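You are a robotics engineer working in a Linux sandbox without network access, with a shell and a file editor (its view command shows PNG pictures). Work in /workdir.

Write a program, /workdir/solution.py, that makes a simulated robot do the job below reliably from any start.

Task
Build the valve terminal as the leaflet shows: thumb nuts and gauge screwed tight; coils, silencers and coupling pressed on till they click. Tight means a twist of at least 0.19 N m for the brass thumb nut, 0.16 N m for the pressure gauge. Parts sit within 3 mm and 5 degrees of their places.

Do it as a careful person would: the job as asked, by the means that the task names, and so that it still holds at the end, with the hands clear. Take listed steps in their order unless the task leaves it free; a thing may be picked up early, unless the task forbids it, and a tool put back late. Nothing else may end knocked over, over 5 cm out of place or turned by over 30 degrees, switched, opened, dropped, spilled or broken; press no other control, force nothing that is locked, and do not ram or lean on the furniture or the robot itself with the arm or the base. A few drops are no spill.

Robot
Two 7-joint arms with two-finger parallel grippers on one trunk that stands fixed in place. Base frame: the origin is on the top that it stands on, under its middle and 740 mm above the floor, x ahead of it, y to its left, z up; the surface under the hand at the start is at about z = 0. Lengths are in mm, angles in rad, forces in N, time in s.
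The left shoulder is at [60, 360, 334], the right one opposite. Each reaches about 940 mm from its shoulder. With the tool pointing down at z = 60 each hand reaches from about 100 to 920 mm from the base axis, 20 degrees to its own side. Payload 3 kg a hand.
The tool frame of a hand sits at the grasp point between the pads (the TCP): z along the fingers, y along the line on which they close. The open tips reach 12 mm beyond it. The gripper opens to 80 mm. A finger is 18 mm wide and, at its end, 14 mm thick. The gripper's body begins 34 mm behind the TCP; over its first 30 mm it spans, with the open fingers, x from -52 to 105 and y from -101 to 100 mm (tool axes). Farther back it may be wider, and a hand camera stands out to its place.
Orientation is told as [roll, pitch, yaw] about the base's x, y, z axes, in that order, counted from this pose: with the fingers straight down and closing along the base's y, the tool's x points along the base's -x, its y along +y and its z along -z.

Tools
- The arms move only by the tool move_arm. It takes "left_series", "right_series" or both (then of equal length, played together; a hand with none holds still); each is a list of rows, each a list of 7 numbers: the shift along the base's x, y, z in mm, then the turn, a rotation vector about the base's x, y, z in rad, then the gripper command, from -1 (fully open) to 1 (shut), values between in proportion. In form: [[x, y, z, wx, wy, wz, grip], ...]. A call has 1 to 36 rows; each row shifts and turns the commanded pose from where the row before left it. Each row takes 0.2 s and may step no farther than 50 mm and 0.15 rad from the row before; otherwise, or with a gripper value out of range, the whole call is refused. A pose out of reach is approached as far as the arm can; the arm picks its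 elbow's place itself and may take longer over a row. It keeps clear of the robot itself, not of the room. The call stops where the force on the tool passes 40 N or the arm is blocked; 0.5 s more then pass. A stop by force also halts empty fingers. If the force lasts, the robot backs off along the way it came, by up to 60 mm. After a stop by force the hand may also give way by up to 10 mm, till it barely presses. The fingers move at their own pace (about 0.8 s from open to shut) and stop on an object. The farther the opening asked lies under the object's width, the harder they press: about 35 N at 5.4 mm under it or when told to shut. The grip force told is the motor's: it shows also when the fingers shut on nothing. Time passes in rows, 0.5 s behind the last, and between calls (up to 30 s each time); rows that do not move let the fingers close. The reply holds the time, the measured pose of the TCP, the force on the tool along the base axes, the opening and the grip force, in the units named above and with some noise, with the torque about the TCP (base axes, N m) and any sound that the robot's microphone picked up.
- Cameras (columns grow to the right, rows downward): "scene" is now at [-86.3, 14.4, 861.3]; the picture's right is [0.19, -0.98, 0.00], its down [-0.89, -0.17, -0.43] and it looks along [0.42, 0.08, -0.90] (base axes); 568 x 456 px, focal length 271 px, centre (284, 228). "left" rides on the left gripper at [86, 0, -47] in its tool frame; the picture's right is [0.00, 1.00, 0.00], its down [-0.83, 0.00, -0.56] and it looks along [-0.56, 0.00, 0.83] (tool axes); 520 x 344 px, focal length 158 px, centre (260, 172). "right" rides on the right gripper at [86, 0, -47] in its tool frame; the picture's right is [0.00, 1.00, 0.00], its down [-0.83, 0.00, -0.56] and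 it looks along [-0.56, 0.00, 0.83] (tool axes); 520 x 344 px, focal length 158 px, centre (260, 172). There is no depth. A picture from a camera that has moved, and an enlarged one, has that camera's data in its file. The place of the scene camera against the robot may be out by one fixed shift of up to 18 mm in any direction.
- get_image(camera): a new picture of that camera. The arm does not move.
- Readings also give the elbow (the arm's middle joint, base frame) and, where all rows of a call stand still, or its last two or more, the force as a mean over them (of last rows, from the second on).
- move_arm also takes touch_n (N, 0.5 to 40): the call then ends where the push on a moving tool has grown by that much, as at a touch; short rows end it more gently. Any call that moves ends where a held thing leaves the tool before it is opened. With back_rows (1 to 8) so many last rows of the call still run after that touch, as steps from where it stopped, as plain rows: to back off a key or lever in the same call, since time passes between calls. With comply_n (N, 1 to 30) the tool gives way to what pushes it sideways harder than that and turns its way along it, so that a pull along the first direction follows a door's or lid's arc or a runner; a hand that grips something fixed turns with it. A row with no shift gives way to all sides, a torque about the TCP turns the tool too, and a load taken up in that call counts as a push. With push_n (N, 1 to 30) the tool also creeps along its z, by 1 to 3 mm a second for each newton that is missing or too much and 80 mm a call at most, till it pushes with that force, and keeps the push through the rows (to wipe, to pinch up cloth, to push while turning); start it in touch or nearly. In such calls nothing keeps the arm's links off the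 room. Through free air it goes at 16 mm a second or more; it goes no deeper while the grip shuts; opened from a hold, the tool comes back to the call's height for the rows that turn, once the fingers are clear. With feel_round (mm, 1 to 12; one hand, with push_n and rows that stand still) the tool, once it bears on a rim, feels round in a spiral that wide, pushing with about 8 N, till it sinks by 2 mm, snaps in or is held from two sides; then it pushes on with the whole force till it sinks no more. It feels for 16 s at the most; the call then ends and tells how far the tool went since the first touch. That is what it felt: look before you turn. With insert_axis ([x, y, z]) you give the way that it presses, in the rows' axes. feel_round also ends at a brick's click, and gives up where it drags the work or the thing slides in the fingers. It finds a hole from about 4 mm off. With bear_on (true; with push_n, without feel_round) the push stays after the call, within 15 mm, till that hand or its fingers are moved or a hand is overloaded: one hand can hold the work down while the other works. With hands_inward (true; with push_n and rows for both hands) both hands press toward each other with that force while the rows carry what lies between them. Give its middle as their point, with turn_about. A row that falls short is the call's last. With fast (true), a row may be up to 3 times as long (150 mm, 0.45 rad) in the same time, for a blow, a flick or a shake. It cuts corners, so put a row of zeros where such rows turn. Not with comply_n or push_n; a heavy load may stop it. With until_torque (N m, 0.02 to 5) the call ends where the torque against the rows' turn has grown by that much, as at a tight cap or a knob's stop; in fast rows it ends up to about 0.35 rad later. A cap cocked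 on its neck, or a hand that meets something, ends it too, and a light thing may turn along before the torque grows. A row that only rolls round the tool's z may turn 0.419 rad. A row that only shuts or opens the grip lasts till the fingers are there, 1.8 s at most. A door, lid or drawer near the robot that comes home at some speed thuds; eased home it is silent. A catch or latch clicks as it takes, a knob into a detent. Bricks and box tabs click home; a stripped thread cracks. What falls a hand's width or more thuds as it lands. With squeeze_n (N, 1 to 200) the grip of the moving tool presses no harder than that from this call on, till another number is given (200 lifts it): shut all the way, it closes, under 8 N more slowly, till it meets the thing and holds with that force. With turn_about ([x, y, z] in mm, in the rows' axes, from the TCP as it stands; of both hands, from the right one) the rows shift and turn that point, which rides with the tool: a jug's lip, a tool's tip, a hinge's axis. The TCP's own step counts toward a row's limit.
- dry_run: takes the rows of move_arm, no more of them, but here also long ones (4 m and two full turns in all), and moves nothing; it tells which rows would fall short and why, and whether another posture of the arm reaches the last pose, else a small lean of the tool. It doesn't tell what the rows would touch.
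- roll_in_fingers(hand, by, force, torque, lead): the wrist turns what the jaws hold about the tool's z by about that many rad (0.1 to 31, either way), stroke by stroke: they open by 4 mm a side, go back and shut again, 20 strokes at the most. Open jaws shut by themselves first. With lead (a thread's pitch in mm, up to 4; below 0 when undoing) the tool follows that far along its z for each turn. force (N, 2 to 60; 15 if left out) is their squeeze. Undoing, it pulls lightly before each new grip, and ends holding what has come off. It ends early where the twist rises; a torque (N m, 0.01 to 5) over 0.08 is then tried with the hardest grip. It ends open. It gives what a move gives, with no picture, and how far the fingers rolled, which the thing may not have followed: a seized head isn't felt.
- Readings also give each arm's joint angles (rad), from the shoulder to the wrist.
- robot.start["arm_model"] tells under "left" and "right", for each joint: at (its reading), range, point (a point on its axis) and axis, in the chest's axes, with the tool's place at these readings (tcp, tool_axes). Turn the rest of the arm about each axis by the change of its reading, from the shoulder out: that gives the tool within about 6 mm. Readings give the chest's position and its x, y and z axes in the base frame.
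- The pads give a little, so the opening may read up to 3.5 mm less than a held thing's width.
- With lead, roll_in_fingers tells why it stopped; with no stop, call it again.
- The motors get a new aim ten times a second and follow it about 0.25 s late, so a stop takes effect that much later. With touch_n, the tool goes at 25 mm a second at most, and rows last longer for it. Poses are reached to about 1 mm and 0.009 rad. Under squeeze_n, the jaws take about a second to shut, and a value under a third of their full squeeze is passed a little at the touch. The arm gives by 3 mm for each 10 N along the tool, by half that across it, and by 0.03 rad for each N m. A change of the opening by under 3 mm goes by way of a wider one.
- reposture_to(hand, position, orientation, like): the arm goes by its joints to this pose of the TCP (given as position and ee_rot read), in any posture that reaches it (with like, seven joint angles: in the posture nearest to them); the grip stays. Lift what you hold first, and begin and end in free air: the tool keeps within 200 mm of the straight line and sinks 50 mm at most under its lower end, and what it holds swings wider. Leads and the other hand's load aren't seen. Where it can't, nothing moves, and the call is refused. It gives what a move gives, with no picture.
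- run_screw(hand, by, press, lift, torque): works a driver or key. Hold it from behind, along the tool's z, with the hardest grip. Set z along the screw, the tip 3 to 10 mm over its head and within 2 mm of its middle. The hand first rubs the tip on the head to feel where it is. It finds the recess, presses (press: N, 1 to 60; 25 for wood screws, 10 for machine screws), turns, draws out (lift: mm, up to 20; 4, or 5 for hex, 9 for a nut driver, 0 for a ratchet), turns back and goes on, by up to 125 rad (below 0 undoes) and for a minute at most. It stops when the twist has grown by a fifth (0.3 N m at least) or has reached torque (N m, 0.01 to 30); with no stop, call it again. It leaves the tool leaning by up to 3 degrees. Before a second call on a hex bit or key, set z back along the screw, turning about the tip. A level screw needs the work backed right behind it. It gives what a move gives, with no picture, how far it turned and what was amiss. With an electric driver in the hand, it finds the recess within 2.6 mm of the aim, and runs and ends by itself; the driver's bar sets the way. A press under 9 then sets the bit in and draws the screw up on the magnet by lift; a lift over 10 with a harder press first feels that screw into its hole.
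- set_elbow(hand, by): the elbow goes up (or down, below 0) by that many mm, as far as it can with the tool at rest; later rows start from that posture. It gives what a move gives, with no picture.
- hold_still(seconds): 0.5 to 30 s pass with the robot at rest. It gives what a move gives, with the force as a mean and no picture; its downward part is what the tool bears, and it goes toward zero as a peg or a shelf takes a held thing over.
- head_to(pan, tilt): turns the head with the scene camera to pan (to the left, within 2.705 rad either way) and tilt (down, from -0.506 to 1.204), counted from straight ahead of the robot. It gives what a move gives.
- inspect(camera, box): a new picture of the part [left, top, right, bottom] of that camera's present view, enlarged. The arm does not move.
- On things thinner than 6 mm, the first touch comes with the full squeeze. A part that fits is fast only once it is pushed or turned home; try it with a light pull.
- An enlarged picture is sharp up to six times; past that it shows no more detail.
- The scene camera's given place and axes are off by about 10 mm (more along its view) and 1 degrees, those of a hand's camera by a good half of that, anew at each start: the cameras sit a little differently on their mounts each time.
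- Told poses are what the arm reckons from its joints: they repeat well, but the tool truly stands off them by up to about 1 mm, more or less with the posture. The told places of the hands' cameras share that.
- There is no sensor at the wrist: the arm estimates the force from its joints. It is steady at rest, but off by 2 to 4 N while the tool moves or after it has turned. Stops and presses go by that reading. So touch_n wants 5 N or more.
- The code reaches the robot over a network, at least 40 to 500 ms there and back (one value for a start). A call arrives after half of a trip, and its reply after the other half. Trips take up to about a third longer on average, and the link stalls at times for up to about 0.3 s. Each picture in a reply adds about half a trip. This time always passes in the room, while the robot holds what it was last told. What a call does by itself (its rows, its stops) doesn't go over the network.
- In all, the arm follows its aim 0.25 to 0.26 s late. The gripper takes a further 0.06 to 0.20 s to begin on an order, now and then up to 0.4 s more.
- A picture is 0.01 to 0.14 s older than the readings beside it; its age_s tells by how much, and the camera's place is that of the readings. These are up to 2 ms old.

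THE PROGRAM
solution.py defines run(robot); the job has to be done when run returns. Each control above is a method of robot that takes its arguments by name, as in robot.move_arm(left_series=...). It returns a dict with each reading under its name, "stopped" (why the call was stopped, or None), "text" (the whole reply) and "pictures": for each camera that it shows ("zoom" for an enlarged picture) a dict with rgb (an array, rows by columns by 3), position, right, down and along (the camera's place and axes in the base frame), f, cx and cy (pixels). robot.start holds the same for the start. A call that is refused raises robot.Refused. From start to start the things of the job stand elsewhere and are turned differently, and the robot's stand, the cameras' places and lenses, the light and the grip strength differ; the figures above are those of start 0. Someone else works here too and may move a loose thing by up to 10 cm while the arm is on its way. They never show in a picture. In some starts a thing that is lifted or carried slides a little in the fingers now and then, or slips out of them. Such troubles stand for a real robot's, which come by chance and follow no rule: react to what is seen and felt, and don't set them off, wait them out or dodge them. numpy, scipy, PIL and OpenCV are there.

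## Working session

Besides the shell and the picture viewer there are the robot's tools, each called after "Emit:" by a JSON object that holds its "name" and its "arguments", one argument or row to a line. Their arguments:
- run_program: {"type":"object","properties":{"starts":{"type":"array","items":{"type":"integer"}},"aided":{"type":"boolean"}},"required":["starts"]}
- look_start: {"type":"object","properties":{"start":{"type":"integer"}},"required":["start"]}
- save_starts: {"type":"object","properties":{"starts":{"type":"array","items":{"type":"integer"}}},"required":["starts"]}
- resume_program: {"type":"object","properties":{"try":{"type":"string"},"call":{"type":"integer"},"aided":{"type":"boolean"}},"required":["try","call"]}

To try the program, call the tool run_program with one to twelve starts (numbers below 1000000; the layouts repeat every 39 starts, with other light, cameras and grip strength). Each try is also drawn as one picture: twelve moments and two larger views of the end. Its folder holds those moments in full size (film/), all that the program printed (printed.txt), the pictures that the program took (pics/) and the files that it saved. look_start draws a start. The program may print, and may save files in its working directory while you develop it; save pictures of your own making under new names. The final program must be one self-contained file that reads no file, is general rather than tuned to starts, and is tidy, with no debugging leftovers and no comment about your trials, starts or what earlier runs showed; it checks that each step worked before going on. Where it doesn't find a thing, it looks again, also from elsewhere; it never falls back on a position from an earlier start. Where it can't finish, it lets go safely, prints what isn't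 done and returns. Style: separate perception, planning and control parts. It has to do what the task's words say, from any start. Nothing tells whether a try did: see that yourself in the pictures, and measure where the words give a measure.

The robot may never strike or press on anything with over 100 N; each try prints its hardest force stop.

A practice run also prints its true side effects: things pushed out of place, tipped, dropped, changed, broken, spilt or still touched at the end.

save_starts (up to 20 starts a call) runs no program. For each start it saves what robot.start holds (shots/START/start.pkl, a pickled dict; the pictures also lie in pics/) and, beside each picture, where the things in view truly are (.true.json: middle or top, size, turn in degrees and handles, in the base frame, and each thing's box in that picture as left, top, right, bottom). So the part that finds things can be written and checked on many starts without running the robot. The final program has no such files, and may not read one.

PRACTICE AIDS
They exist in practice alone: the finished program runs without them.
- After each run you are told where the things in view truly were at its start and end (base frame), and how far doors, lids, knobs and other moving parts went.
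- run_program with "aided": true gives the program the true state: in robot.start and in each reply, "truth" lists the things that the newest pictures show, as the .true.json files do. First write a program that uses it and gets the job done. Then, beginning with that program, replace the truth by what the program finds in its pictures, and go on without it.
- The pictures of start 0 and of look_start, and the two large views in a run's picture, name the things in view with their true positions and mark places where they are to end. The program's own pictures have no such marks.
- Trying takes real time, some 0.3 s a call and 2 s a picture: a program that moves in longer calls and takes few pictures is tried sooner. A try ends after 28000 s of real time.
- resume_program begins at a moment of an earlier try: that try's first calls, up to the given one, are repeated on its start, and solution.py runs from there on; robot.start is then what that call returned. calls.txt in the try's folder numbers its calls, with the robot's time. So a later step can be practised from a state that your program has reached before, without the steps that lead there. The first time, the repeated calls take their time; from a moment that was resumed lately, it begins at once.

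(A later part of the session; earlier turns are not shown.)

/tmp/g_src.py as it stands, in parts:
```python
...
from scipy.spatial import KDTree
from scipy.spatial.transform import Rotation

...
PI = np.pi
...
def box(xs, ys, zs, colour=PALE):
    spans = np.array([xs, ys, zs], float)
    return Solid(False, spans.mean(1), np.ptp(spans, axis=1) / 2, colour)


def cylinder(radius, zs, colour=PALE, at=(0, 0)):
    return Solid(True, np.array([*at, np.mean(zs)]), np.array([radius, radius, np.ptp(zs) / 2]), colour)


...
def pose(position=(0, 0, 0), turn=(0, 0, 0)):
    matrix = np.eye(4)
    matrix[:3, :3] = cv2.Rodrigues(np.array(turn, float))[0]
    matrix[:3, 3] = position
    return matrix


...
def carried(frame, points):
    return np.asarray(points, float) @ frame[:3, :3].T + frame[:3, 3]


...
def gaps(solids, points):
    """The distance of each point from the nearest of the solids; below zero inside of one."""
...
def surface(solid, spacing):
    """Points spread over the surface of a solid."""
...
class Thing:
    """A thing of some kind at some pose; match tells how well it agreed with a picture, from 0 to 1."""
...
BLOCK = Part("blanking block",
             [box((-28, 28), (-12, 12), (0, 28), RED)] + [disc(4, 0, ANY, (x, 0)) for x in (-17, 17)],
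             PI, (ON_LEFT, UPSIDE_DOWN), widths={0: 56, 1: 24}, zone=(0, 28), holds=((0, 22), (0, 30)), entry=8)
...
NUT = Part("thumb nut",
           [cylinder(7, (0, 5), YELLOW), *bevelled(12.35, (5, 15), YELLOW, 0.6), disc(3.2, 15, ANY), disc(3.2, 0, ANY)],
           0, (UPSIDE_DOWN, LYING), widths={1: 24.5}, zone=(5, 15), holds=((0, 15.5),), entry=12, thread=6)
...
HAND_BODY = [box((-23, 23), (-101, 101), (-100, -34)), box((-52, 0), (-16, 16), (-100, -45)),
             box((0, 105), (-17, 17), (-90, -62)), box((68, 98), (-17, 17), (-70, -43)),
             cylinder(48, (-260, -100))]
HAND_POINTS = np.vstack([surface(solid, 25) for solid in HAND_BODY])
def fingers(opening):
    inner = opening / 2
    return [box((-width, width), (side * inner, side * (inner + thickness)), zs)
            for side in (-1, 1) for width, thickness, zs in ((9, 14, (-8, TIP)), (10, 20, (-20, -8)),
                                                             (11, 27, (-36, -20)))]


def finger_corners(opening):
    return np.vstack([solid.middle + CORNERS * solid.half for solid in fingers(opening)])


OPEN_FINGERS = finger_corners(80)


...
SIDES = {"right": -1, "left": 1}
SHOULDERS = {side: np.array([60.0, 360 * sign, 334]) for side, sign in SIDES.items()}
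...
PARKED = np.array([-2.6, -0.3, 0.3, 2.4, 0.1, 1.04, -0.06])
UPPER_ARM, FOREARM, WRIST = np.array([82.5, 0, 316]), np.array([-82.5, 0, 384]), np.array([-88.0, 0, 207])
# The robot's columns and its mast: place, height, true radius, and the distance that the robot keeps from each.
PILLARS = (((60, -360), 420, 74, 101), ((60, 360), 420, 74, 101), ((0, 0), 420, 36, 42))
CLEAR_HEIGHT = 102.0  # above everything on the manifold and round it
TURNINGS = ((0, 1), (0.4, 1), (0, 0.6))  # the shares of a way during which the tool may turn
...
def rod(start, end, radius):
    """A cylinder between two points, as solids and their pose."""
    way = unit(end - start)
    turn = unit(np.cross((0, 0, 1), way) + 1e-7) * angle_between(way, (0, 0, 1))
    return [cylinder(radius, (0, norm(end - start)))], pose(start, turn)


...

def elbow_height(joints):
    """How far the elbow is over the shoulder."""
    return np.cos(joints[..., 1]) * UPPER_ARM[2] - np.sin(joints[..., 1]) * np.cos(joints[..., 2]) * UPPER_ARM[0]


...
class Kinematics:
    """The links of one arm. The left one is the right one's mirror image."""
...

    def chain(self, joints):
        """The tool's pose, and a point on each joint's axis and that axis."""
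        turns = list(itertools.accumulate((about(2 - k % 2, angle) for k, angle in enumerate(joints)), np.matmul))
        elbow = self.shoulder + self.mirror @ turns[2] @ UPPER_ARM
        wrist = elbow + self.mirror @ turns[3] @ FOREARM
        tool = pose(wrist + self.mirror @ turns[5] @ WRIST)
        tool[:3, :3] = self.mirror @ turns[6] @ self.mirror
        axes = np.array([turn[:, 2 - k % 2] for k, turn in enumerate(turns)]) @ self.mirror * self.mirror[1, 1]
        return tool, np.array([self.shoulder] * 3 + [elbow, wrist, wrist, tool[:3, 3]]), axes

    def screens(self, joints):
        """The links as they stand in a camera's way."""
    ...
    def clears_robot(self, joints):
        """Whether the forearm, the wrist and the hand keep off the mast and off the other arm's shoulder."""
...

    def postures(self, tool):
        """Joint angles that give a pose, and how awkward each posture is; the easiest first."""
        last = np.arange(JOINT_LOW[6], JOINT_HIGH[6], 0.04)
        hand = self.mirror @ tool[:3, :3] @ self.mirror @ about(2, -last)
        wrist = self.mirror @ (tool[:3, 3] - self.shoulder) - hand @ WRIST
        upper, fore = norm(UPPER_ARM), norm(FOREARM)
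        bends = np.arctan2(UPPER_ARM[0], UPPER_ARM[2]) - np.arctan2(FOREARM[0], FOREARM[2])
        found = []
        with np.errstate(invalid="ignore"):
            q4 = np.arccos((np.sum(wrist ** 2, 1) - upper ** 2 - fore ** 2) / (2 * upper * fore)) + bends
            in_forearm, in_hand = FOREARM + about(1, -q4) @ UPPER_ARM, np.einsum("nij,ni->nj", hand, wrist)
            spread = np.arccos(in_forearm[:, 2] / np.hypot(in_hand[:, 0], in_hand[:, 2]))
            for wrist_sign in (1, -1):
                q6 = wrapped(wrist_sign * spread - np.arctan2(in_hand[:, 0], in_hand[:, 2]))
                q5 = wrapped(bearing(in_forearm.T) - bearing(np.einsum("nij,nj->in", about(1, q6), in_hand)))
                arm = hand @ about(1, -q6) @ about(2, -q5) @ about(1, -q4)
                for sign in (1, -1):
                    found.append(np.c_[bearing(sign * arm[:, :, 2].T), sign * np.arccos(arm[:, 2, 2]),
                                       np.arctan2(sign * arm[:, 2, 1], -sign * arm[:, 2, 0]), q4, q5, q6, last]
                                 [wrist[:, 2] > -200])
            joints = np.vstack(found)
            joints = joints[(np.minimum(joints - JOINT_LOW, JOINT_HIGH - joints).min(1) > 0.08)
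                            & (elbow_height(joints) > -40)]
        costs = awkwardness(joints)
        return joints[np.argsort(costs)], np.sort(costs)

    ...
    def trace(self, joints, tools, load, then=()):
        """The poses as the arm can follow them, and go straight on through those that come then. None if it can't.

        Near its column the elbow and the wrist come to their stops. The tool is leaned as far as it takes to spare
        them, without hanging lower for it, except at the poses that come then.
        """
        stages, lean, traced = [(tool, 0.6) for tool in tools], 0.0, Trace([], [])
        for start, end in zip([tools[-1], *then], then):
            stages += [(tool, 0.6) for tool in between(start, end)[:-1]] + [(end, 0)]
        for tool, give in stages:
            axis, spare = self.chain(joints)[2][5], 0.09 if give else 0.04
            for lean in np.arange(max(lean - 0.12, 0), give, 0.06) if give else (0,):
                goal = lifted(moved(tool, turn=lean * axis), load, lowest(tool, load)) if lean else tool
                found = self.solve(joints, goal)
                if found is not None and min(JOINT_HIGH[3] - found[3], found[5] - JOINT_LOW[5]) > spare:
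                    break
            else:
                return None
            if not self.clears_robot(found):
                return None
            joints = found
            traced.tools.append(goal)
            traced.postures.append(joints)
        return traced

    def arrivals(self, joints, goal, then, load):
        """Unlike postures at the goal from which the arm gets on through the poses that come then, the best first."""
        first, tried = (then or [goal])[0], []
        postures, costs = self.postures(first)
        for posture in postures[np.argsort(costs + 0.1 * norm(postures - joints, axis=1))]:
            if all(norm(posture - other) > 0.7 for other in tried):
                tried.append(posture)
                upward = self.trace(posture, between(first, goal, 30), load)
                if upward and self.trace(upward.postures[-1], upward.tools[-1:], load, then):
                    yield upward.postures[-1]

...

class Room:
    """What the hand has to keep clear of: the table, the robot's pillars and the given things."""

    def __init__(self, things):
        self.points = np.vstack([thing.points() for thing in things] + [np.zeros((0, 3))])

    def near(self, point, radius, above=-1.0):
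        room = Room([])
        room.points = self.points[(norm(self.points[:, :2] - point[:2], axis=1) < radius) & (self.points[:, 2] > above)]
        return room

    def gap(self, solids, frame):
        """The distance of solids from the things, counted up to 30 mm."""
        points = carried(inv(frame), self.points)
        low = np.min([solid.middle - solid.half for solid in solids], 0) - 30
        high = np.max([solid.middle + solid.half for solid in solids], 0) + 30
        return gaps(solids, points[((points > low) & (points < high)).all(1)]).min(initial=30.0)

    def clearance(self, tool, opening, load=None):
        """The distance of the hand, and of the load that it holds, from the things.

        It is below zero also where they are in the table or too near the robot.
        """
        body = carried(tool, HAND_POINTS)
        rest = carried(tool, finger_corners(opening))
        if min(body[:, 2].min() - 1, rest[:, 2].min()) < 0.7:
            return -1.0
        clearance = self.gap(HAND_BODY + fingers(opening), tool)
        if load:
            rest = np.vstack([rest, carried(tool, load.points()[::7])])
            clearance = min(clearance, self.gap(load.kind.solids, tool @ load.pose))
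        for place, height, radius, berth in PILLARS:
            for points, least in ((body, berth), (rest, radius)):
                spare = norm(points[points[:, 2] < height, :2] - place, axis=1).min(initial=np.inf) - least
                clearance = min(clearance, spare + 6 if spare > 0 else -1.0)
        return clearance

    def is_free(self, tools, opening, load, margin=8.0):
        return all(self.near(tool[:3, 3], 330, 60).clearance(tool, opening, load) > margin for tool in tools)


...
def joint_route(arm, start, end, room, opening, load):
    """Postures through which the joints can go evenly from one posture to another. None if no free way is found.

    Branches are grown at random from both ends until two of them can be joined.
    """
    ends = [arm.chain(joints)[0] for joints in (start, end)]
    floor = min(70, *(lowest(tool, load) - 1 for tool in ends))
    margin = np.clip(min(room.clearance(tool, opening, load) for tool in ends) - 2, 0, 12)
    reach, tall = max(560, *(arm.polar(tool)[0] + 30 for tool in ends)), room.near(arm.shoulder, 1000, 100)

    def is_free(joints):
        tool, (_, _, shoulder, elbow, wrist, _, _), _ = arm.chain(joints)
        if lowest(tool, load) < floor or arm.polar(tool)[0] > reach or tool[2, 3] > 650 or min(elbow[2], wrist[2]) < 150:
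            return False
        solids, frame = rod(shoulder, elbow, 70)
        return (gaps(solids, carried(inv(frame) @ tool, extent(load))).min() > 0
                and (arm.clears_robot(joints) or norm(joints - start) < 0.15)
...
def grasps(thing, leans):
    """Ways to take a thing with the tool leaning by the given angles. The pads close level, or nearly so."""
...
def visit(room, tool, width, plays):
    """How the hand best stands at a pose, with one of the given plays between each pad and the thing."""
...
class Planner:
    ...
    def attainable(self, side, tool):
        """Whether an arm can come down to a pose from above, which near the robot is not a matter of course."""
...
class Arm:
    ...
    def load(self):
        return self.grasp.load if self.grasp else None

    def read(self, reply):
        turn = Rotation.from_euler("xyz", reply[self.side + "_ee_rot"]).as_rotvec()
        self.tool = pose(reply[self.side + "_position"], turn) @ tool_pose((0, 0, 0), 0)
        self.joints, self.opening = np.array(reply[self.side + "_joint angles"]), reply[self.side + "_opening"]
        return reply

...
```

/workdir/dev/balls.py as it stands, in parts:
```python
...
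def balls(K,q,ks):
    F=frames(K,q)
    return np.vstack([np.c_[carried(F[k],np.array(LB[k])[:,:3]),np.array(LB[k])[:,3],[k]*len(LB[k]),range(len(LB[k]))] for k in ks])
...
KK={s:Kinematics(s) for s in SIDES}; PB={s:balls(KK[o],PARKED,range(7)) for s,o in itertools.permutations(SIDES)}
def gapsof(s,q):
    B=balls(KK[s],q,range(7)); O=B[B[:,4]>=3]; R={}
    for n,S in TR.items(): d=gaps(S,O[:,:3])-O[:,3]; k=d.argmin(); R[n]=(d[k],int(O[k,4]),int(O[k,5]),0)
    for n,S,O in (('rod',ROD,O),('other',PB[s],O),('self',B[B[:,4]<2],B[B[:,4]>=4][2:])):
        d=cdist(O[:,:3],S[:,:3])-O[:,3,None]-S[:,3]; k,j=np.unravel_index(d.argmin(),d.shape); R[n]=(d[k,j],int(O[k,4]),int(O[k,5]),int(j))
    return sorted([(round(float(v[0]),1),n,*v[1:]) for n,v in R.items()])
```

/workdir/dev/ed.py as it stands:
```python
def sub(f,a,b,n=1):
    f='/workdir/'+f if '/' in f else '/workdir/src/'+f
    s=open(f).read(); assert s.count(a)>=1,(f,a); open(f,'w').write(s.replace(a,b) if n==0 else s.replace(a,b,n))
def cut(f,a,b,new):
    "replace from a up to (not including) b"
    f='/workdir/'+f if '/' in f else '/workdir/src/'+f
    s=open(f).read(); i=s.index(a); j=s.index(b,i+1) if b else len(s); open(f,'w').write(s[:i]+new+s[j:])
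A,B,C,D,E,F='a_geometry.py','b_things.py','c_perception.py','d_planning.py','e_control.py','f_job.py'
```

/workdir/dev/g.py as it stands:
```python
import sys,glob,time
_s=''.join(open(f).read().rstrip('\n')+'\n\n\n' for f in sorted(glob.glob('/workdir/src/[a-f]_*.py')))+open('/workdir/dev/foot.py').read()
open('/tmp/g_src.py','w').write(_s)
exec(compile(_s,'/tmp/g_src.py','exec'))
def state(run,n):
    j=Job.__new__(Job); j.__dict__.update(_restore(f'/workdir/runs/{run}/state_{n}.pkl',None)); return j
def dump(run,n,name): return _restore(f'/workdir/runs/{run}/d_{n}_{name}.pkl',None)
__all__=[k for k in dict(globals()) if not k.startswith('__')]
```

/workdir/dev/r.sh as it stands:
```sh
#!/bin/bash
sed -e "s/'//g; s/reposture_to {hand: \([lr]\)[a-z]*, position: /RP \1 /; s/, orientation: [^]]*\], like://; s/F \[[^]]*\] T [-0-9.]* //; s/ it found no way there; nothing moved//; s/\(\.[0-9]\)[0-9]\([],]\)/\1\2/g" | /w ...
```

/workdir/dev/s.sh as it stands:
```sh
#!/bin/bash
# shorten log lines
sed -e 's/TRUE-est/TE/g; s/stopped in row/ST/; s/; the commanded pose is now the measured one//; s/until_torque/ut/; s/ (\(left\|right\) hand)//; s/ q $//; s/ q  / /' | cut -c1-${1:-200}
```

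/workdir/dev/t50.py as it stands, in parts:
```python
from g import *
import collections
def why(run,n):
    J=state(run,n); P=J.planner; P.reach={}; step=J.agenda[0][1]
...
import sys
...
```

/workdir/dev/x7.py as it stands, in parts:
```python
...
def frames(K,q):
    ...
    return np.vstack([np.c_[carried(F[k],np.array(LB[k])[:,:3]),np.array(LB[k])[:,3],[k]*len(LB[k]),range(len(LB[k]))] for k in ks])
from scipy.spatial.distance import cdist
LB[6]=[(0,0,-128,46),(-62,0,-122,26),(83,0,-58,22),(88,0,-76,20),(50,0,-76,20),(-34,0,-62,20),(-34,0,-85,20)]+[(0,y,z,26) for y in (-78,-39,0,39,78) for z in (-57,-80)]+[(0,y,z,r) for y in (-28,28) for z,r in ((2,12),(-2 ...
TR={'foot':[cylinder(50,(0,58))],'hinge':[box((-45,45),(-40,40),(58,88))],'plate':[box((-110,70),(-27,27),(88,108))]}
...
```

```bash
cd /workdir/dev && export OMP_NUM_THREADS=1 OPENBLAS_NUM_THREADS=1 && cat > t56.py <<'E'
from g import *
import pickle,collections,re
exec(open('balls.py').read())
R=sum((pickle.load(open(f,'rb')) for f in sorted(glob.glob('/workdir/runs/027*/probe.pkl'))),[])
HB=HAND_BODY[:4]+[cylinder(45,(-155,-100))]+fingers(40)
HP=np.vstack([np.c_[surface(s,8),[0]*len(surface(s,8)),[6]*len(surface(s,8)),[k]*len(surface(s,8))] for k,s in enumerate(HB)])
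def cloud(r):
    s=r[1][0]; B=balls(KK[s],r[2],(3,4,5)); H=HP.copy(); H[:,:3]=carried(r[3],H[:,:3]); return np.vstack([B,H])
D=[]
for r in R:
    if r[0]!='rows': continue
    g=gapsof(r[1][0],r[2]); D.append((cloud(r),'would meet' in r[5],g,r))
if __name__=='__main__':
  print('BASE')
  for P,stop,g,r in D:
    if stop and g[0][1][:4]=='base':
        y=360 if g[0][1][4]=='L' else -360; Q=P[:,:3]-(60,y,0); d=gaps([box((-154,72),(-95,95),(0,140))],Q)-P[:,3]; k=d.argmin()
        print(f'{d[k]:.0f}',Q[k].round().astype(int),P[k,4:].astype(int),'own' if g[0][1][4]==r[1][0][0].upper() else 'far',g[1][:2],end=' | ')
  print('\nMAST')
  for P,stop,g,r in D:
    oth=min(x[0] for x in g if x[1] not in('foot','hinge','plate','rod'))
    if g[0][1] in('foot','hinge','plate','rod'):
        d=np.hypot(P[:,0],P[:,1])-P[:,3]+np.maximum(P[:,2]-330,0); k=d.argmin()
        print('STOP' if stop else 'ok',f'{d[k]:.0f}',P[k,:3].round().astype(int),f'{P[k,4]:.0f}.{P[k,5]:.0f} o{oth:.0f}',re.findall('meet the (\w+)',r[5])[:1],end=' | ')
E
python t56.py | sed 's/  */ /g'; grep -h -B1 -A1 "passed its limit" ../runs/027*/out.txt | grep "limit" | grep '#' | sh r.sh 200
```

```text
BASE
-9 [61 86 40] [6 5] own (53.1, 'self') | -15 [ 57 -79 48] [6 5] own (35.5, 'self') | -2 [ 37 -90 138] [6 0] own (50.1, 'self') | 4 [ 76 -96 139] [6 4] far (24.4, 'other') | 13 [ 85 -70 114] [6 1] far (10.1, 'other') | -5 [ 67 85 110] [6 0] own (40.2, 'self') | 1 [ 31 96 133] [6 2] own (50.3, 'self') | -3 [ 62 -92 72] [6 0] own (46.9, 'self') | -7 [ 64 88 103] [6 0] own (50.5, 'self') | -7 [ 63 -88 102] [6 0] own (42.9, 'self') | 3 [ 30 98 133] [6 2] far (47.7, 'other') | -3 [ 69 88 131] [6 3] own (45.8, 'self') | 2 [ 16 97 141] [6 0] own (44.9, 'self') | 25 [ 97 16 129] [6 2] far (49.5, 'other') | -9 [ 54 85 131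] [6 0] far (49.1, 'other') | 8 [ 74 103 66] [6 0] own (51.5, 'self') | -1 [ 70 -94 61] [6 0] far (27.9, 'other') | -4 [ 50 91 125] [6 0] own (50.8, 'self') | 0 [-15 -95 135] [6 0] own (48.6, 'self') | 8 [ 28 -103 116] [6 2] own (51.0, 'rod') | 8 [ 20 -103 83] [6 8] far (49.4, 'other') | 27 [ 99 -8 145] [6 0] own (42.8, 'self') | 22 [94 55 75] [6 0] far (62.4, 'other') | 26 [ 98 -35 75] [6 1] far (12.4, 'other') | 4 [ 33 -99 124] [6 2] far (56.2, 'other') | -8 [-78 87 109] [6 0] own (69.9, 'self') | 32 [104 16 85] [6 0] own (58.8, 'self') | 11 [ 68 106 138] [6 2] far (44.4, 'other') | -15 [ 57 80 124] [6 0] far (51.9, 'other') | -3 [ 63 87 137] [6 0] far (49.7, 'other') | -0 [-69 95 85] [6 1] own (44.9, 'self') | -7 [65 71 75] [6 0] own (46.3, 'self') | 
MAST
ok 49 [ 41 -27 148] 6.2 o122 [] | STOP -0 [ 29 -36 187] 5.2 o154 ['robot'] | ok 37 [ 55 -61 233] 5.2 o170 [] | STOP 7 [ 53 0 286] 5.3 o83 ['robot'] | STOP 4 [ 3 2 165] 6.2 o28 ['robot'] | STOP 7 [ 5 5 155] 6.2 o38 ['robot'] | ok 33 [ 12 -78 207] 5.2 o83 [] | ok 42 [ 23 35 177] 6.0 o63 [] | STOP 15 [ 10 11 150] 6.0 o88 ['robot'] | STOP -1 [ 0 -26 349] 5.2 o62 ['robot'] | STOP 33 [ 76 -27 218] 4.5 o45 ['robot'] | STOP 60 [ 82 -61 323] 4.1 o52 ['robot'] | ok -5 [ 10 -20 319] 4.2 o133 [] | ok 48 [ 18 -45 149] 6.0 o88 [] | STOP 34 [ 61 -54 220] 4.5 o42 ['robot'] | STOP -0 [ 39 -23 321] 5.3 o136 ['robot'] | STOP 16 [ 49 -37 264] 5.2 o104 ['robot'] | STOP -20 [ 26 3 306] 5.2 o95 ['robot'] | ok -11 [ 34 9 298] 5.2 o70 [] | ok -3 [ 13 -42 289] 4.5 o83 [] | STOP 5 [ 50 -1 246] 5.4 o112 ['robot'] | ok 29 [29 3 88] 6.2 o98 [] | STOP -3 [ 22 41 252] 5.0 o119 ['robot'] | ok -15 [ 26 13 331] 5.2 o119 [] | STOP -7 [ 20 -33 261] 5.3 o116 ['robot'] | STOP 7 [ 41 31 216] 5.4 o83 ['robot'] | ok -4 [ 39 15 216] 5.2 o84 [] | ok -2 [ 44 -10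 249] 4.5 o160 [] | ok -10 [ 34 14 249] 4.5 o96 [] | ok -4 [ 24 35 241] 5.2 o102 [] | STOP -18 [ 20 -20 282] 5.3 o138 ['robot'] | STOP 16 [ 61 7 275] 5.3 o86 ['robot'] | ok 37 [ 54 -64 299] 4.5 o51 [] | ok -12 [ 34 5 305] 5.2 o132 [] | STOP 48 [-7 47 82] 6.0 o78 ['robot'] | ok 4 [ 27 43 231] 4.5 o128 [] | ok 15 [ 32 53 193] 5.3 o96 [] | STOP -4 [ 28 -32 207] 5.2 o76 ['robot'] | STOP 22 [ 60 -31 321] 5.3 o71 ['robot'] | ok 2 [ 1 2 176] 6.0 o94 [] | STOP 25 [ 70 -12 246] 5.2 o110 ['robot'] | ok -16 [ 23 20 274] 4.5 o155 [] | STOP 47 [ 91 -34 230] 5.0 o156 ['robot'] | ok -8 [ 38 -2 312] 5.2 o95 [] | STOP 0 [ 0 0 182] 6.2 o99 ['robot'] | ok -17 [ 24 5 314] 4.1 o38 [] | STOP 78 [ 68 -38 92] 6.0 o22 ['robot'] | ok 11 [ 6 -9 210] 6.0 o26 [] | STOP 7 [ 52 3 272] 5.3 o92 ['robot'] | ok -2 [ 40 17 255] 4.6 o134 [] | ok -13 [ 19 8 297] 4.4 o175 [] | ok 71 [ 74 -91 242] 5.2 o58 [] | ok 11 [ 49 -31 286] 5.2 o130 [] | ok 26 [ 52 55 276] 5.0 o105 [] | ok 43 [ 12 -41 124] 6.0 o69 [] | ok 4 [ 48 -6 250] 4.6 o113 [] | STOP 6 [ 22 -48 244] 4.5 o112 ['robot'] | ok 47 [ 33 -33 127] 6.1 o73 [] | ok 20 [ 34 -57 178] 5.3 o97 [] | ok 21 [ 61 -33 226] 5.1 o126 [] | STOP 33 [ 30 -14 81] 6.0 o56 ['robot'] | STOP 5 [ 2 -4 197] 6.0 o65 ['robot'] | STOP 54 [ 52 -14 166] 6.2 o21 ['robot'] | ok 24 [ 32 -63 253] 4.5 o132 [] | ok 7 [ 19 -50 255] 4.5 o104 [] | ok 100 [ 37 30 438] 4.0 o34 [] | STOP 29 [ 24 -16 127] 6.2 o121 ['robot'] | ok 22 [ 47 -49 162] 5.4 o98 [] | ok 34 [ 66 -47 211] 5.3 o165 [] | STOP 2 [ 36 -38 284] 5.0 o61 ['robot'] | ok -20 [ 24 10 328] 5.2 o124 [] | STOP 7 [ 7 3 152] 6.2 o29 ['robot'] | STOP 31 [ 23 21 143] 6.0 o84 ['robot'] | STOP 8 [ 7 2 165] 6.0 o136 ['robot'] | ok 4 [ 49 -8 200] 5.2 o79 [] | STOP 56 [ 28 -98 282] 5.2 o23 ['robot'] | ok 21 [ 55 38 278] 5.2 o78 [] | ok 35 [ 30 -18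 140] 6.0 o107 [] | STOP -4 [ 23 -35 242] 5.2 o142 ['robot'] |   #54 t93 RP r [330.7, 131.7, 72.5] [0.2, 0.6, 0.6, 2.2, -1.5, 0.2, -2.0]} [327.1, 133.7, 94.4] [0.059, 0.408, -2.7] o 40.0 q [0.6, 0.4, 0.4, 2.2, -1.2, 0.5, -1.4] stopped: the force on the tool passe
  #90 t139 RP r [781.8, -319.3, 348.2] [0.1, 0.3, -0.1, 1.6, 0.5, 0.8, -2.4]} [696.6, 21.2, 350.8] [-0.381, 0.015, 2.953] o 40.0 q [0.5, 0.5, -0.0, 1.4, 0.4, 1.0, -2.6] stopped: the force on the tool 
  #91 t154 RP r [717.8, -695.5, 319.9] [-0.1, 0.5, -0.3, 1.5, -0.1, 0.9, -1.8]} [699.3, 12.9, 350.2] [-0.361, 0.045, 2.925] o 40.0 q [0.5, 0.5, -0.1, 1.5, 0.3, 1.0, -2.6] stopped: the force on the too
  #92 t161 RP r [731.1, -558.1, 507.6] [0.5, 0.2, -0.8, 1.6, -0.5, 0.9, -1.6]} [702.4, -0.8, 349.6] [-0.304, 0.078, 2.894] o 40.0 q [0.5, 0.4, -0.1, 1.5, 0.3, 1.0, -2.6] stopped: the force on the tool
  #253 t399 RP l [325.2, -100.7, 56.6] [0.2, 0.6, 0.7, 2.1, -0.4, 0.6, -1.6]} [232.5, -121.1, 46.0] [-0.1, -0.1, -2.665] o 40.1 q [0.7, 0.5, 0.5, 2.2, -0.1, 0.6, -1.4] stopped: the force on the tool p
  #255 t402 RP l [235.5, -83.5, 85.3] [0.9, 0.4, 0.1, 2.1, 0.0, 0.9, -0.6]} [330.5, -78.4, 83.0] [-0.208, -0.003, -2.194] o 42.0 q [0.7, 0.4, 0.3, 2.2, -0.1, 0.7, -1.1] stopped: the force on the tool 
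  #133 t234 RP r [338.4, -7.5, 51.6] [0.8, 0.3, 0.1, 2.4, 2.3, 0.2, -0.3]} [297.7, -21.2, 45.6] [0.353, 0.307, -0.848] o 43.8 q [0.8, 0.3, 0.2, 2.5, 2.3, 0.2, -0.4] stopped: the force on the tool pass
  #134 t236 RP r [385.2, -2.4, 120.6] [0.5, 0.2, 0.3, 2.4, 1.9, 0.1, -0.4]} [303.1, -22.8, 50.3] [0.384, 0.283, -0.808] o 40.1 q [0.9, 0.3, 0.2, 2.5, 2.3, 0.2, -0.5] stopped: the force on the tool pas
  #135 t242 RP r [316.4, 97.0, 174.4] [1.0, 0.1, -0.0, 2.4, 1.3, 0.5, -0.5]} [307.0, -23.0, 53.0] [0.429, 0.277, -0.696] o 35.0 q [0.8, 0.3, 0.2, 2.5, 2.3, 0.2, -0.5] stopped: the force on the tool pa
  #140 t266 RP r [767.4, -270.8, 414.6] [0.3, 0.3, -0.0, 1.5, -0.6, 1.0, -1.0]} [742.9, -83.3, 424.2] [-0.459, 0.602, 1.864] o 40.0 q [0.6, 0.4, -0.1, 1.5, -0.7, 1.0, -1.2] stopped: the force on the t/workdir/dev/t56.py:24: SyntaxWarning: invalid escape sequence '\w'
  print('STOP' if stop else 'ok',f'{d[k]:.0f}',P[k,:3].round().astype(int),f'{P[k,4]:.0f}.{P[k,5]:.0f} o{oth:.0f}',re.findall('meet the (\w+)',r[5])[:1],end=' | ')
```

```bash
cd /workdir/dev && export OMP_NUM_THREADS=1 OPENBLAS_NUM_THREADS=1 && sed -i "s/re.findall('meet/re.findall(r'meet/" t56.py && cat > t57.py <<'E'
from t56 import *
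import t56
D=[(cloud(r),('would meet' in r[5]) if r[0]=='rows' else r[5] is False,r) for r in R if r[0] in('rows','hop')]
def model(P,r):
    s=r[1][0]; out=[]
    so,fr=rod(np.zeros(3),np.array([-160.,0,835]),15); d=gaps(so,carried(inv(fr),P[:,:3]))-P[:,3]; out.append(('rod',d))
    d=gaps([cylinder(80,(0,140),at=(60,y)) for y in (-360,360)]+[box((-94,60),(y-70,y+70),(0,100)) for y in (-360,360)],P[:,:3])-P[:,3]; out.append(('base',d))
    for n,S in (('other',PB[s]),('self',balls(KK[s],r[2],(0,1)))):
        d=(cdist(P[:,:3],S[:,:3])-S[:,3]).min(1)-P[:,3]
        if n=='self': d[:7]=99
        out.append((n,d))
    n,d=min(out,key=lambda o:o[1].min()); k=d.argmin(); return n,int(P[k,4]),int(P[k,5]),d[k]
C=collections.defaultdict(lambda:([],[]))
for P,stop,r in D:
    n,a,b,d=model(P,r); C[n,a,min(b,5) if a==6 else b][stop].append(int(round(d)))
for k,(ok,st) in sorted(C.items()): print(k,'ok',sorted(ok)[:4],'stop',sorted(st))
E
python t57.py
```

```text
('base', 5, 3) ok [] stop [24, 25]
('base', 6, 0) ok [13, 13, 44, 44] stop [8, 14, 16, 16, 16, 17, 17, 17, 18, 18, 18, 18, 19, 19, 19, 19, 19, 19, 20, 20, 20, 20, 20, 20, 20, 20, 20, 21, 21, 22, 22, 23, 23, 23, 25, 25, 25, 26, 26, 26, 27, 28, 28, 29, 29, 30]
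('base', 6, 1) ok [] stop [10, 11, 12, 13, 18, 19, 21, 21, 24, 24, 25, 25, 25, 25, 25, 25, 26, 27, 27, 27, 28, 29]
('base', 6, 2) ok [] stop [18, 18, 19, 19, 21, 21, 21, 21, 22, 22, 23, 23, 24, 24, 26, 26, 30]
('base', 6, 3) ok [] stop [10, 14, 15, 15, 17, 18, 18, 18, 20, 20]
('base', 6, 5) ok [] stop [15, 16, 25, 26, 26, 26]
('other', 4, 5) ok [27, 27] stop [13, 14, 17, 22, 22, 24]
('other', 5, 2) ok [] stop [15, 16, 16, 17, 17, 18]
('other', 5, 3) ok [11, 11] stop []
('other', 6, 0) ok [] stop [12, 14, 16, 17, 20]
('other', 6, 2) ok [] stop [18, 19]
('other', 6, 3) ok [] stop [15, 17]
('rod', 3, 3) ok [15, 20, 20, 23] stop []
('rod', 3, 4) ok [12, 14, 17] stop []
('rod', 4, 0) ok [8, 13] stop []
('rod', 4, 2) ok [30, 34] stop []
('rod', 4, 4) ok [] stop [16]
('rod', 4, 5) ok [13, 15, 15, 17] stop [18, 21]
('rod', 5, 0) ok [19, 20, 52, 52] stop [16, 23]
('rod', 5, 2) ok [10, 11, 16, 16] stop [10, 11, 12, 12, 12, 13, 14, 15, 16, 16]
('rod', 5, 3) ok [22, 23, 52, 53] stop [14, 16, 19, 20, 23, 29, 29]
('rod', 5, 4) ok [] stop [34, 35]
('rod', 6, 0) ok [13, 13, 17, 26] stop [12, 14, 15, 18, 18, 19, 20, 22, 26, 26, 27, 29, 29, 29, 32, 32, 33, 33, 34, 35, 36, 52, 53]
('rod', 6, 1) ok [42, 42] stop []
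('rod', 6, 2) ok [53, 54] stop [7, 12, 15, 16, 17, 17, 17, 20, 20, 22, 30, 35, 35, 37, 42, 44]
('rod', 6, 3) ok [] stop [14, 15]
('self', 4, 3) ok [] stop [21, 22, 23, 26]
('self', 4, 4) ok [15, 19, 30] stop [22]
('self', 5, 0) ok [51] stop []
('self', 5, 2) ok [14] stop [17, 17, 20, 20, 21, 21, 21]
('self', 6, 3) ok [] stop [17, 22]
```

```bash
cd /workdir/dev && export OMP_NUM_THREADS=1 OPENBLAS_NUM_THREADS=1 && sed -i '/^C=coll/,$d' t57.py && cat >> t57.py <<'E'
for P,stop,r in D:
    n,a,b,d=model(P,r)
    f=gaps([cylinder(50,(0,58))],P[:,:3])-P[:,3]; k=f.argmin()
    if r[0]=='rows' and (n=='rod' and stop and d>28 or f[k]<32): print(stop,n,a,b,round(d),'foot',round(f[k]),P[k].round().astype(int))
E
python t57.py
```

```text
True rod 6 0 32 foot 85 [ 25  78 137   0   6   1]
False rod 6 0 38 foot 23 [68 25 65  0  6  5]
False rod 4 2 30 foot -1 [34 35 56  0  6  0]
True rod 6 2 35 foot -4 [ 32 -33  51   0   6   2]
True rod 5 4 35 foot 89 [ 48  71 139   0   6   1]
False rod 4 5 13 foot -4 [43 16 52  0  6  3]
True rod 5 0 16 foot 31 [23 20 89  0  6  3]
False rod 6 0 26 foot 0 [ 22 -45  56   0   6   0]
True rod 6 0 29 foot 75 [ 27  81 125   0   6   1]
True rod 6 0 33 foot 19 [-11  58  75   0   6   0]
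False rod 5 2 20 foot 25 [70 16 71  0  6  1]
True rod 6 2 42 foot 0 [49 -6 52  0  6  2]
True rod 6 0 52 foot 22 [36 52 76  0  6  0]
True rod 6 0 34 foot 70 [ 29 -75 121   0   6   1]
False rod 4 5 21 foot 16 [51 -6 73  0  6  0]
False rod 6 0 36 foot 21 [65 -7 72  0  6  5]
False rod 5 0 19 foot 28 [  9 -49  86   0   6   3]
True rod 6 2 7 foot 24 [ 4 31 82  0  6  3]
False rod 6 1 42 foot 14 [ 45 -21  72   0   6   1]
False rod 3 4 14 foot 23 [ 66 -26  66   0   6   1]
True rod 6 0 29 foot -1 [ 17 -44  57   0   6   0]
False rod 4 5 39 foot 22 [ 68 -13  70   0   6   1]
False rod 4 5 21 foot 28 [ 62 -46  64   0   6   1]
True rod 6 2 30 foot 22 [ 31 -39  80   0   6   3]
False rod 5 3 23 foot 28 [ 69 -16  78   0   6   1]
True rod 5 3 29 foot 43 [ 75 -17  91   0   6   1]
True rod 6 0 26 foot 18 [17 27 76  0  6  0]
False rod 5 2 52 foot 17 [59 19 70  0  6  1]
False rod 6 0 44 foot 30 [ 56 -37  82   0   6   0]
```

```bash
cd /workdir && grep -n "PILLARS\|MAST\|ROBOT_BESIDE\|clears_robot\|screens(" src/*.py | cut -c1-150; sed -n '/^class Bench/,$p' src/c_perception.py; sed -n 288,294p src/d_planning.py
```

```text
src/d_planning.py:13:PILLARS = (((60, -360), 420, 74, 101), ((60, 360), 420, 74, 101), ((0, 0), 420, 36, 42))
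src/d_planning.py:58:MAST = [rod(np.zeros(3), np.array([-200.0, 0, 700]), 30),
src/d_planning.py:95:    def screens(self, joints):
src/d_planning.py:105:    def clears_robot(self, joints):
src/d_planning.py:113:                                               for solids, frame in ROBOT_BESIDE[self.side])
src/d_planning.py:185:            if not self.clears_robot(found):
src/d_planning.py:212:ROBOT_BESIDE = {side: MAST + Kinematics(other).screens(PARKED)[:4] for side, other in itertools.permutations(SIDES)}
src/d_planning.py:246:        for place, height, radius, berth in PILLARS:
src/d_planning.py:324:                and (arm.clears_robot(joints) or norm(joints - start) < 0.15)
src/d_planning.py:465:        if cost < np.inf and all(norm(sight[:, :2] - pillar[0], axis=1).min() > pillar[2] + 15 for pillar in PILLARS):
src/d_planning.py:474:    for place, _, radius, _ in PILLARS:
src/d_planning.py:530:        if all(norm(tool[:2, 3] - place) > berth + 250 for place, _, _, berth in PILLARS):
src/f_job.py:27:        screens = MAST + [each for arm in self.arms.values() for each in arm.links.screens(arm.joints)]
class Bench:
    """What is known of the bench: the manifold, the parts seated on it, and all that lies or stands round it."""

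    def __init__(self, frames):
        self.frames = frames  # the manifold's pose as each arm has measured it, the nearer arm's first
        self.frame = next(iter(frames.values()))
        self.fixed, self.keep_out, self.seated, self.loose = [], [Thing(SURROUNDINGS, self.frame)], [], []
        area = surface(WORK_AREA, 25)
        self.spots = carried(self.frame, area[area[:, 2] == 0])
        self.fix(Thing(MANIFOLD, self.frame))

    def fix(self, thing):
        """Notes a thing that stays where it is. No part is looked for under it."""
        self.fixed.append(thing)
        self.spots = self.spots[KDTree(thing.points()[:, :2]).query(self.spots[:, :2])[0] > 15]
        self.seen = np.zeros(len(self.spots), bool)

    def things(self):
        return self.fixed + self.keep_out + self.seated + self.loose

    def seat(self, step, side):
        return self.frames[side] @ step.seat

    def on_seat(self, step):
        seat = self.frame @ step.seat
        return next((thing for thing in self.seated
                     if thing.kind is step.part and norm(thing.pose[:2, 3] - seat[:2, 3]) < 8), None)

    def built(self):
        return self.fixed + self.seated

    def in_view(self, ground, points):
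        return ground.shows(points) & ~hidden(points, ground.eye, self.built())

    def has_room_for(self, thing):
        inside = gaps([WORK_AREA], carried(inv(self.frame), [thing.middle * (1, 1, 0)]))[0] <= 0
        return inside and distance(thing.middle, self.built()) > 0

    def take_stock(self, views, points):
        """Renews what is known round the points: first checks the known parts, then looks for others.

        Gives the things that were found there. One that was clearly seen before is kept in mind if it is missed once.
        """
        ground = Ground(views, points.min(0), points.max(0))
        foreign = [thing for thing in self.loose if thing.kind not in PARTS and thing.match > 0.7]
        for thing in self.built() + foreign:
            ground.explain(thing, 8 if thing.kind is LEAFLET else 3.5)

        def shown(thing):
            return self.in_view(ground, thing.points()[::5]).mean()

        def judge(readings):
            return best_fit(views, readings, self.built(), 0.5) if readings[0].kind in PARTS else readings[0]

        found = []
        for thing in sorted(self.loose, key=lambda thing: -thing.match):
            if thing.kind in PARTS and shown(thing) > 0.6:
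                again = ground.polish(thing, 0.06 * bool(thing.kind.period))[1]
                if again.match > 0.15 and norm(again.middle - thing.middle) < 10:
                    again = best_fit(views, [again, Thing(thing.kind, thing.pose, again.match)], self.built(), 0.65)
                    if again:
                        found.append(again)
                        ground.explain(again)
        found += [thing for thing in ground.recognise((*PARTS, HOLDER, CAP), self.floors, judge)
                  if shown(thing) > 0.6 and self.has_room_for(thing)]
        shading = self.built() + [thing for thing in found + self.loose if thing.kind is not CLUTTER]
        found, kept = [thing for thing in found if thing.kind is not CLUTTER or distance(thing.middle, shading) > 16], []
        for thing in self.loose:
            missed = thing not in foreign and shown(thing) > 0.9
            thing.match -= 0.5 * missed
            if thing.match >= 0 and not any(norm(other.middle - thing.middle) < 20 for other in found
                                            if other.kind is thing.kind or (missed and other.match > thing.match)):
                kept.append(thing)
        self.loose = found + kept
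        self.seen |= self.in_view(ground, self.spots) & self.in_view(ground, self.spots + (0, 0, 40))
        for thing in found:
            rail = Thing(RAIL, moved(self.frame, (thing.middle - self.frame[:3, 3]) * (1, 1, 0)))
            if thing.kind is PLATE and abs(thing.pose[2, 3] - RAIL_TOP) < 1 and all(
                    norm(rail.middle - other.middle) > 15 for other in self.keep_out):
                self.keep_out.append(rail)
        return found

    def floors(self, kind, point, slack):
        """The heights at which a thing within some slack of a point may rest: on a level, or loosely on its seat."""
        floors = [RAIL_TOP, 0] if kind is PLATE else [0]
        for thing in self.fixed[:1] + [thing for thing in self.seated if thing.kind.period]:
            body = thing.kind.solids[0]
            top = carried(thing.pose, body.middle + body.half)[2]
            if gaps([body], carried(inv(thing.pose), [(*point[:2], top)]))[0] < 5 + slack * top / 40:
                floors.append(round(top))
        for step in STEPS:
            near = norm((self.frame @ step.seat)[:2, 3] - point[:2]) < 15 + slack
            if step.part is kind and near and not self.on_seat(step):
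                floors.append(step.seat[2, 3] + kind.thread + 5 * kind.clicks)
        return list(dict.fromkeys(floors))
        tool = spin(turn * turned) @ pose(turn=leaning * turned) @ start
        tool[:3, 3] = arm.place(first + (last - first) * share + bulge * hump, begin + (end - begin) * share,
                                start[2, 3] + (goal[2, 3] - start[2, 3]) * share + rise * hump)
        tools.append(tool)
    return tools
```

```bash
cd /workdir/dev && export OMP_NUM_THREADS=1 OPENBLAS_NUM_THREADS=1 && cp -r ../src /tmp/src_bak1 && python - <<'E'
from ed import *
sub(A,"from scipy.spatial.transform","from scipy.spatial.distance import cdist\nfrom scipy.spatial.transform")
cut(D,"# The robot's columns and its mast","CLEAR_HEIGHT",'''# Balls that fill the links of the right arm: the joint in whose frame each is given, its middle and its radius.
LINK_BALLS = np.array(
    [(0, 0, y, z, 56) for y, z in ((0, -150), (-15, -110), (-40, -65), (-74, 0), (-20, 0))]
    + [(1, 0, y, z, 56) for y, z in ((20, 0), (74, 0), (40, 65), (15, 110), (0, 150), (0, 195), (0, 235))]
    + [(2, 40, 25, 275, 56), (2, 82, 55, 316, 57), (3, 0, -55, 0, 57), (3, 0, 0, 0, 55), (3, -42, -25, 42, 56)]
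    + [(4, 0, y, z, radius) for y, z, radius in ((0, -300, 56), (0, -260, 56), (0, -215, 56), (45, -175, 42),
                                                 (80, -125, 28), (88, -85, 28), (90, -45, 34), (84, 0, 45), (45, 0, 45))]
    + [(5, 0, -8, 0, 50), (5, -45, 0, 0, 48)] + [(5, -88, 0, z, 45) for z in (-36, 0, 45, 85)], float)
PILLARS = (((60, -360), 74), ((60, 360), 74), ((0, 0), 50))  # where the arms' columns and the mast stand; their radii
BERTH = 23.0  # the distance that the robot keeps between its own parts
''')
cut(D,"MAST = [rod(","def elbow_height",'''# The fixed parts of the robot, with the berth that it keeps from them.
MAST = [rod(np.zeros(3), np.array([-160.0, 0, 835]), 18 + BERTH),
        ([cylinder(50, (0, 88)), box((-110, 70), (-28, 28), (88, 108))], pose())]
COLUMNS = [([cylinder(80 + BERTH, (0, 160)), cylinder(56 + BERTH, (0, 410)), box((-177, 0), (-93, 93), (0, 123))],
            pose(shoulder * (1, 1, 0))) for shoulder in SHOULDERS.values()]


def trunk_gap(points, radii=0.0):
    """How much nearer some points, or balls round them, may come to the fixed parts of the robot."""
    if np.min(points[:, 0] - radii) > 200:
        return np.inf
    return min((gaps(solids, carried(inv(frame), points)) - radii).min() for solids, frame in MAST + COLUMNS)


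''')
cut(D,"    def chain(self","    def screens(",'''    def frames(self, joints):
        """The axes of each joint's frame, which are mirrored in the left arm, and their origins."""
        turns = self.mirror @ list(itertools.accumulate(map(about, (2, 1) * 4, joints), np.matmul))
        elbow = self.shoulder + turns[2] @ UPPER_ARM
        wrist = elbow + turns[3] @ FOREARM
        return turns, np.array([self.shoulder] * 3 + [elbow, wrist, wrist, wrist + turns[5] @ WRIST])

    def chain(self, joints):
        """The tool's pose, and a point on each joint's axis and that axis."""
        turns, points = self.frames(joints)
        tool = pose(points[6])
        tool[:3, :3] = turns[6] @ self.mirror
        return tool, points, turns[range(7), :, (2, 1, 2, 1, 2, 1, 2)] * self.mirror[1, 1]

    def balls(self, joints):
        """The balls that fill the links, and then points all over the gripper: middle and radius of each."""
        turns, points = self.frames(joints)
        joint = LINK_BALLS[:, 0].astype(int)
        links = points[joint] + np.einsum("nij,nj->ni", turns[joint], LINK_BALLS[:, 1:4])
        gripper = points[6] + GRIPPER_POINTS @ turns[6].T
        return np.c_[links, LINK_BALLS[:, 4]], np.c_[gripper, np.zeros(len(gripper))]

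''')
cut(D,"    def clears_robot(","    def postures(",'''    def elbow_room(self, joints):
        """How much nearer the arm may come to the trunk, to the other arm when that is parked, and to itself."""
        links, gripper = self.balls(joints)
        outer = np.vstack([links[14:], gripper])
        pairs = (outer, PARKED_BESIDE[self.side]), (outer[7:], links[:12]), (gripper, links[12:24])
        return min(trunk_gap(outer[:, :3], outer[:, 3]),
                   *((cdist(a[:, :3], b[:, :3]) - a[:, 3:] - b[:, 3]).min() - BERTH for a, b in pairs))

''')
sub(D,"if not self.clears_robot(found):","if self.elbow_room(found) < least:")
sub(D,"        for start, end in zip([tools[-1], *then], then):","        least = min(self.elbow_room(joints) - 1, 0)\n        for start, end in zip([tools[-1], *then], then):")
sub(D,"if all(norm(posture - other) > 0.7 for other in tried):","if all(norm(posture - other) > 0.7 for other in tried) and self.elbow_room(posture) > 1:")
cut(D,"ROBOT_BESIDE = ","\n\n\nclass Room","PARKED_BESIDE = {side: Kinematics(other).balls(PARKED)[0][:17] for side, other in itertools.permutations(SIDES)}")
cut(D,"        body = carried(tool, HAND_POINTS)\n        rest","    def is_free(self, tools",'''        body, tips = carried(tool, HAND_POINTS), carried(tool, finger_corners(opening))
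        if min(body[:, 2].min() - 1, tips[:, 2].min()) < 0.7:
            return -1.0
        clearance, spare = self.gap(HAND_BODY + fingers(opening), tool), trunk_gap(np.vstack([body, tips]))
        if load:
            clearance = min(clearance, self.gap(load.kind.solids, tool @ load.pose))
            spare = min(spare, trunk_gap(carried(tool, load.points()[::7])) + BERTH / 2)
        return min(clearance, spare / 2 + 5) if spare > 0 else -1.0

''')
sub(D,"(arm.clears_robot(joints) or norm(joints - start) < 0.15)","arm.elbow_room(joints) > least")
sub(D,"    reach, tall = max(560","    least = min(10, *(arm.elbow_room(joints) - 1 for joints in (start, end)))\n    reach, tall = max(560")
sub(D,"all(norm(sight[:, :2] - pillar[0], axis=1).min() > pillar[2] + 15 for pillar in PILLARS)","all(norm(sight[:, :2] - place, axis=1).min() > radius + 10 for place, radius in PILLARS)")
sub(D,"for place, _, radius, _ in PILLARS","for place, radius in PILLARS")
sub(D,"> berth + 250 for place, _, _, berth in PILLARS","> radius + 275 for place, radius in PILLARS")
sub(B,"OPEN_FINGERS = finger_corners(80)","OPEN_FINGERS = finger_corners(80)\nGRIPPER_POINTS = np.vstack([surface(solid, 35) for solid in HAND_BODY[:-1]] + [finger_corners(40)[::2]])")
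E
cat > t58.py <<'E'
from g import *
import pickle,timeit
R=sum((pickle.load(open(f,'rb')) for f in sorted(glob.glob('/workdir/runs/027*/probe.pkl'))),[])
K={s:Kinematics(s) for s in SIDES}; print(len(GRIPPER_POINTS),len(LINK_BALLS),finger_corners(40)[::2][:4])
S=[(K[r[1][0]].elbow_room(r[2]),('would meet' in r[5]) if r[0]=='rows' else r[5] is False,norm(K[r[1][0]].chain(r[2])[0]-r[3])) for r in R if r[0] in('rows','hop')]
S=np.array(S); print(np.percentile(S[S[:,1]>0,0],[0,10,25,50,75,90,95,100]),S[:,2].max())
for f in (K['left'].elbow_room,K['left'].chain): print(timeit.timeit(lambda:f(R[0][2]),number=1000),timeit.timeit(lambda:f(PARKED),number=1000))
print(K['left'].elbow_room(PARKED))
E
python t58.py; python t50.py 025_start56/212 025_start55/294 025_start58/308 | grep -v "0), 'left': ([0-9]*, 0)"
```

```text
176 32 [[ -9. -34.  -8.]
 [ -9. -20.  -8.]
 [  9. -34.  -8.]
 [  9. -20.  -8.]]
[-19.218 -10.718  -8.12   -3.682   0.675   3.709   6.892  19.467] 1.6289103219316539
0.7216342009996879 0.7229328309986158
0.10304534199894988 0.10186316899853409
105.08402915169862
== 025_start56 blanking block ['right', 'left']
block(190.7,351.2,-0.0 y80.4 t0.1 m0.94) near: ['plate(276.6,274.5,0.0 y0.1 t0.0 m1.00)', 'plate(281.0,314.3,0.0 y0.1 t0.0 m1.00)', 'plate(286.4,208.7,0.0 y0.1 t0.0 m1.00)', 'cap(280.6,461.9,0.0 y58.1 t0.0 m0.80)']
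   [195.3,350.4,17.8 h-10 l-50] 56 gap -1 [622, 105, 313] {'right': (27, 1), 'left': (89, 1)}
   [195.6,350.4,20.6 h-10 l-56] 56 gap -4 [622, 116, 315] {'right': (24, 1), 'left': (91, 1)}
   [195.8,350.3,25.2 h-10 l-60] 56 gap -4 [622, 124, 316] {'right': (20, 1), 'left': (91, 1)}
   [192.2,351.0,16.6 h170 l30] 56 gap -4 [622, 109, 305] {'right': (41, 1), 'left': (12, 0)}
== 025_start55 blanking block ['right', 'left']
block(-6.8,158.1,0.0 y-155.4 t0.0 m0.93) near: ['coil(42.2,216.8,0.0 y85.3 t0.0 m0.94)']
   [-6.5,157.3,16.9 h-65 l-17] 56 gap 20 [402, 147, 44] {'right': (130, 1), 'left': (52, 0)}
== 025_start58 solenoid valve ['right', 'left']
valve(46.4,-152.5,-0.0 y-116.6 t0.0 m0.78) near: []
   [46.4,-152.5,22.0 h153 l0] 56 gap 30 [113, 412, 87] {'right': (52, 0), 'left': (69, 1)}
   [46.4,-152.5,30.0 h153 l0] 56 gap 30 [113, 412, 87] {'right': (48, 0), 'left': (70, 1)}
   [46.4,-152.5,22.0 h-27 l0] 56 gap 30 [113, 412, 87] {'right': (52, 0), 'left': (64, 1)}
   [46.4,-152.5,30.0 h-27 l0] 56 gap 30 [113, 412, 87] {'right': (50, 0), 'left': (66, 1)}
   [46.4,-152.5,22.0 h-117 l0] 24 gap 30 [155, 411, 93] {'right': (52, 0), 'left': (67, 1)}
   [46.4,-152.5,30.0 h-117 l0] 24 gap 30 [155, 411, 93] {'right': (51, 0), 'left': (68, 1)}
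   [46.8,-151.7,16.9 h-117 l17] 24 gap 30 [168, 391, 63] {'right': (53, 1), 'left': (141, 1)}
   [47.0,-151.1,16.6 h-117 l30] 24 gap 30 [177, 355, 45] {'right': (34, 0), 'left': (208, 1)}
   [46.4,-152.5,22.0 h63 l0] 24 gap 30 [115, 456, 93] {'right': (38, 0), 'left': (43, 1)}
   [46.4,-152.5,30.0 h63 l0] 24 gap 30 [115, 456, 93] {'right': (37, 0), 'left': (42, 1)}
   [46.8,-151.7,16.9 h63 l-17] 24 gap 30 [132, 397, 63] {'right': (43, 1), 'left': (128, 1)}
```

```bash
cd /workdir/dev && export OMP_NUM_THREADS=1 OPENBLAS_NUM_THREADS=1 && python - <<'E'
from ed import *
sub(B,"[finger_corners(40)[::2]]","[finger_corners(40)[1::2]]")
E
cat > t59.py <<'E'
"coverage of picks near the robot"
from g import *
import sys
J=state('025_start58',308); P=J.planner; P.arms={s:Kinematics(s) for s in SIDES}
rng=np.random.default_rng(0); room=Room([]); t0=time.time()
def ok(kind,x,y,tw):
    yaw=rng.uniform(0,2*PI); n=0
    for lev,tws in enumerate(((0,),(.2,-.2),(.4,-.4))[:3 if kind.period else 1]):
      for tw in tws:
        t=Thing(kind,pose((x,y,0),(0,0,yaw+tw)))
        for g in grasps(t,(0,)+P.LEANS):
            if visit(room,g.tool,g.width,(5,)).cost<np.inf and any(P.attainable(s,g.tool) for s in SIDES): return '.12'[lev]
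    return 'X'
for kind in (BLOCK,NUT):
    print(kind.name)
    for x in range(220,-50,-20):
        row=''
        for y in range(0,560,20):
            m=30 if kind.period else 15
            if norm((x-60,y-360))<100+m or norm((x,y))<70+m or (x<85 and abs(y-360)<100+m): row+=' '
            else: row+=ok(kind,x,y,0)
        print(f'{x:4d}',row,flush=True)
print(time.time()-t0)
E
python t59.py
```

```text
blanking block
 220 ............................
 200 ............................
 180 ................     1......
 160 ..............         .....
 140 .............           ....
 120 .............           ....
 100 ............             ...
  80    .........             ...
  60     ........             1..
  40      ......1             ...
  20      .....11             ...
   0      .1..2..             ...
 -20      .......             ...
 -40      .......             ...
thumb nut
 220 ............................
 200 ............................
 180 ............................
 160 ................     .......
 140 ..............         .....
 120 ..............         .....
 100 .............           ....
  80   ...........           ....
  60     .........           ....
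  40     ........X           ....
  20      .......X           ....
   0      ........           ....
 -20      ........           ....
 -40     .........           ....
56.767752170562744
```

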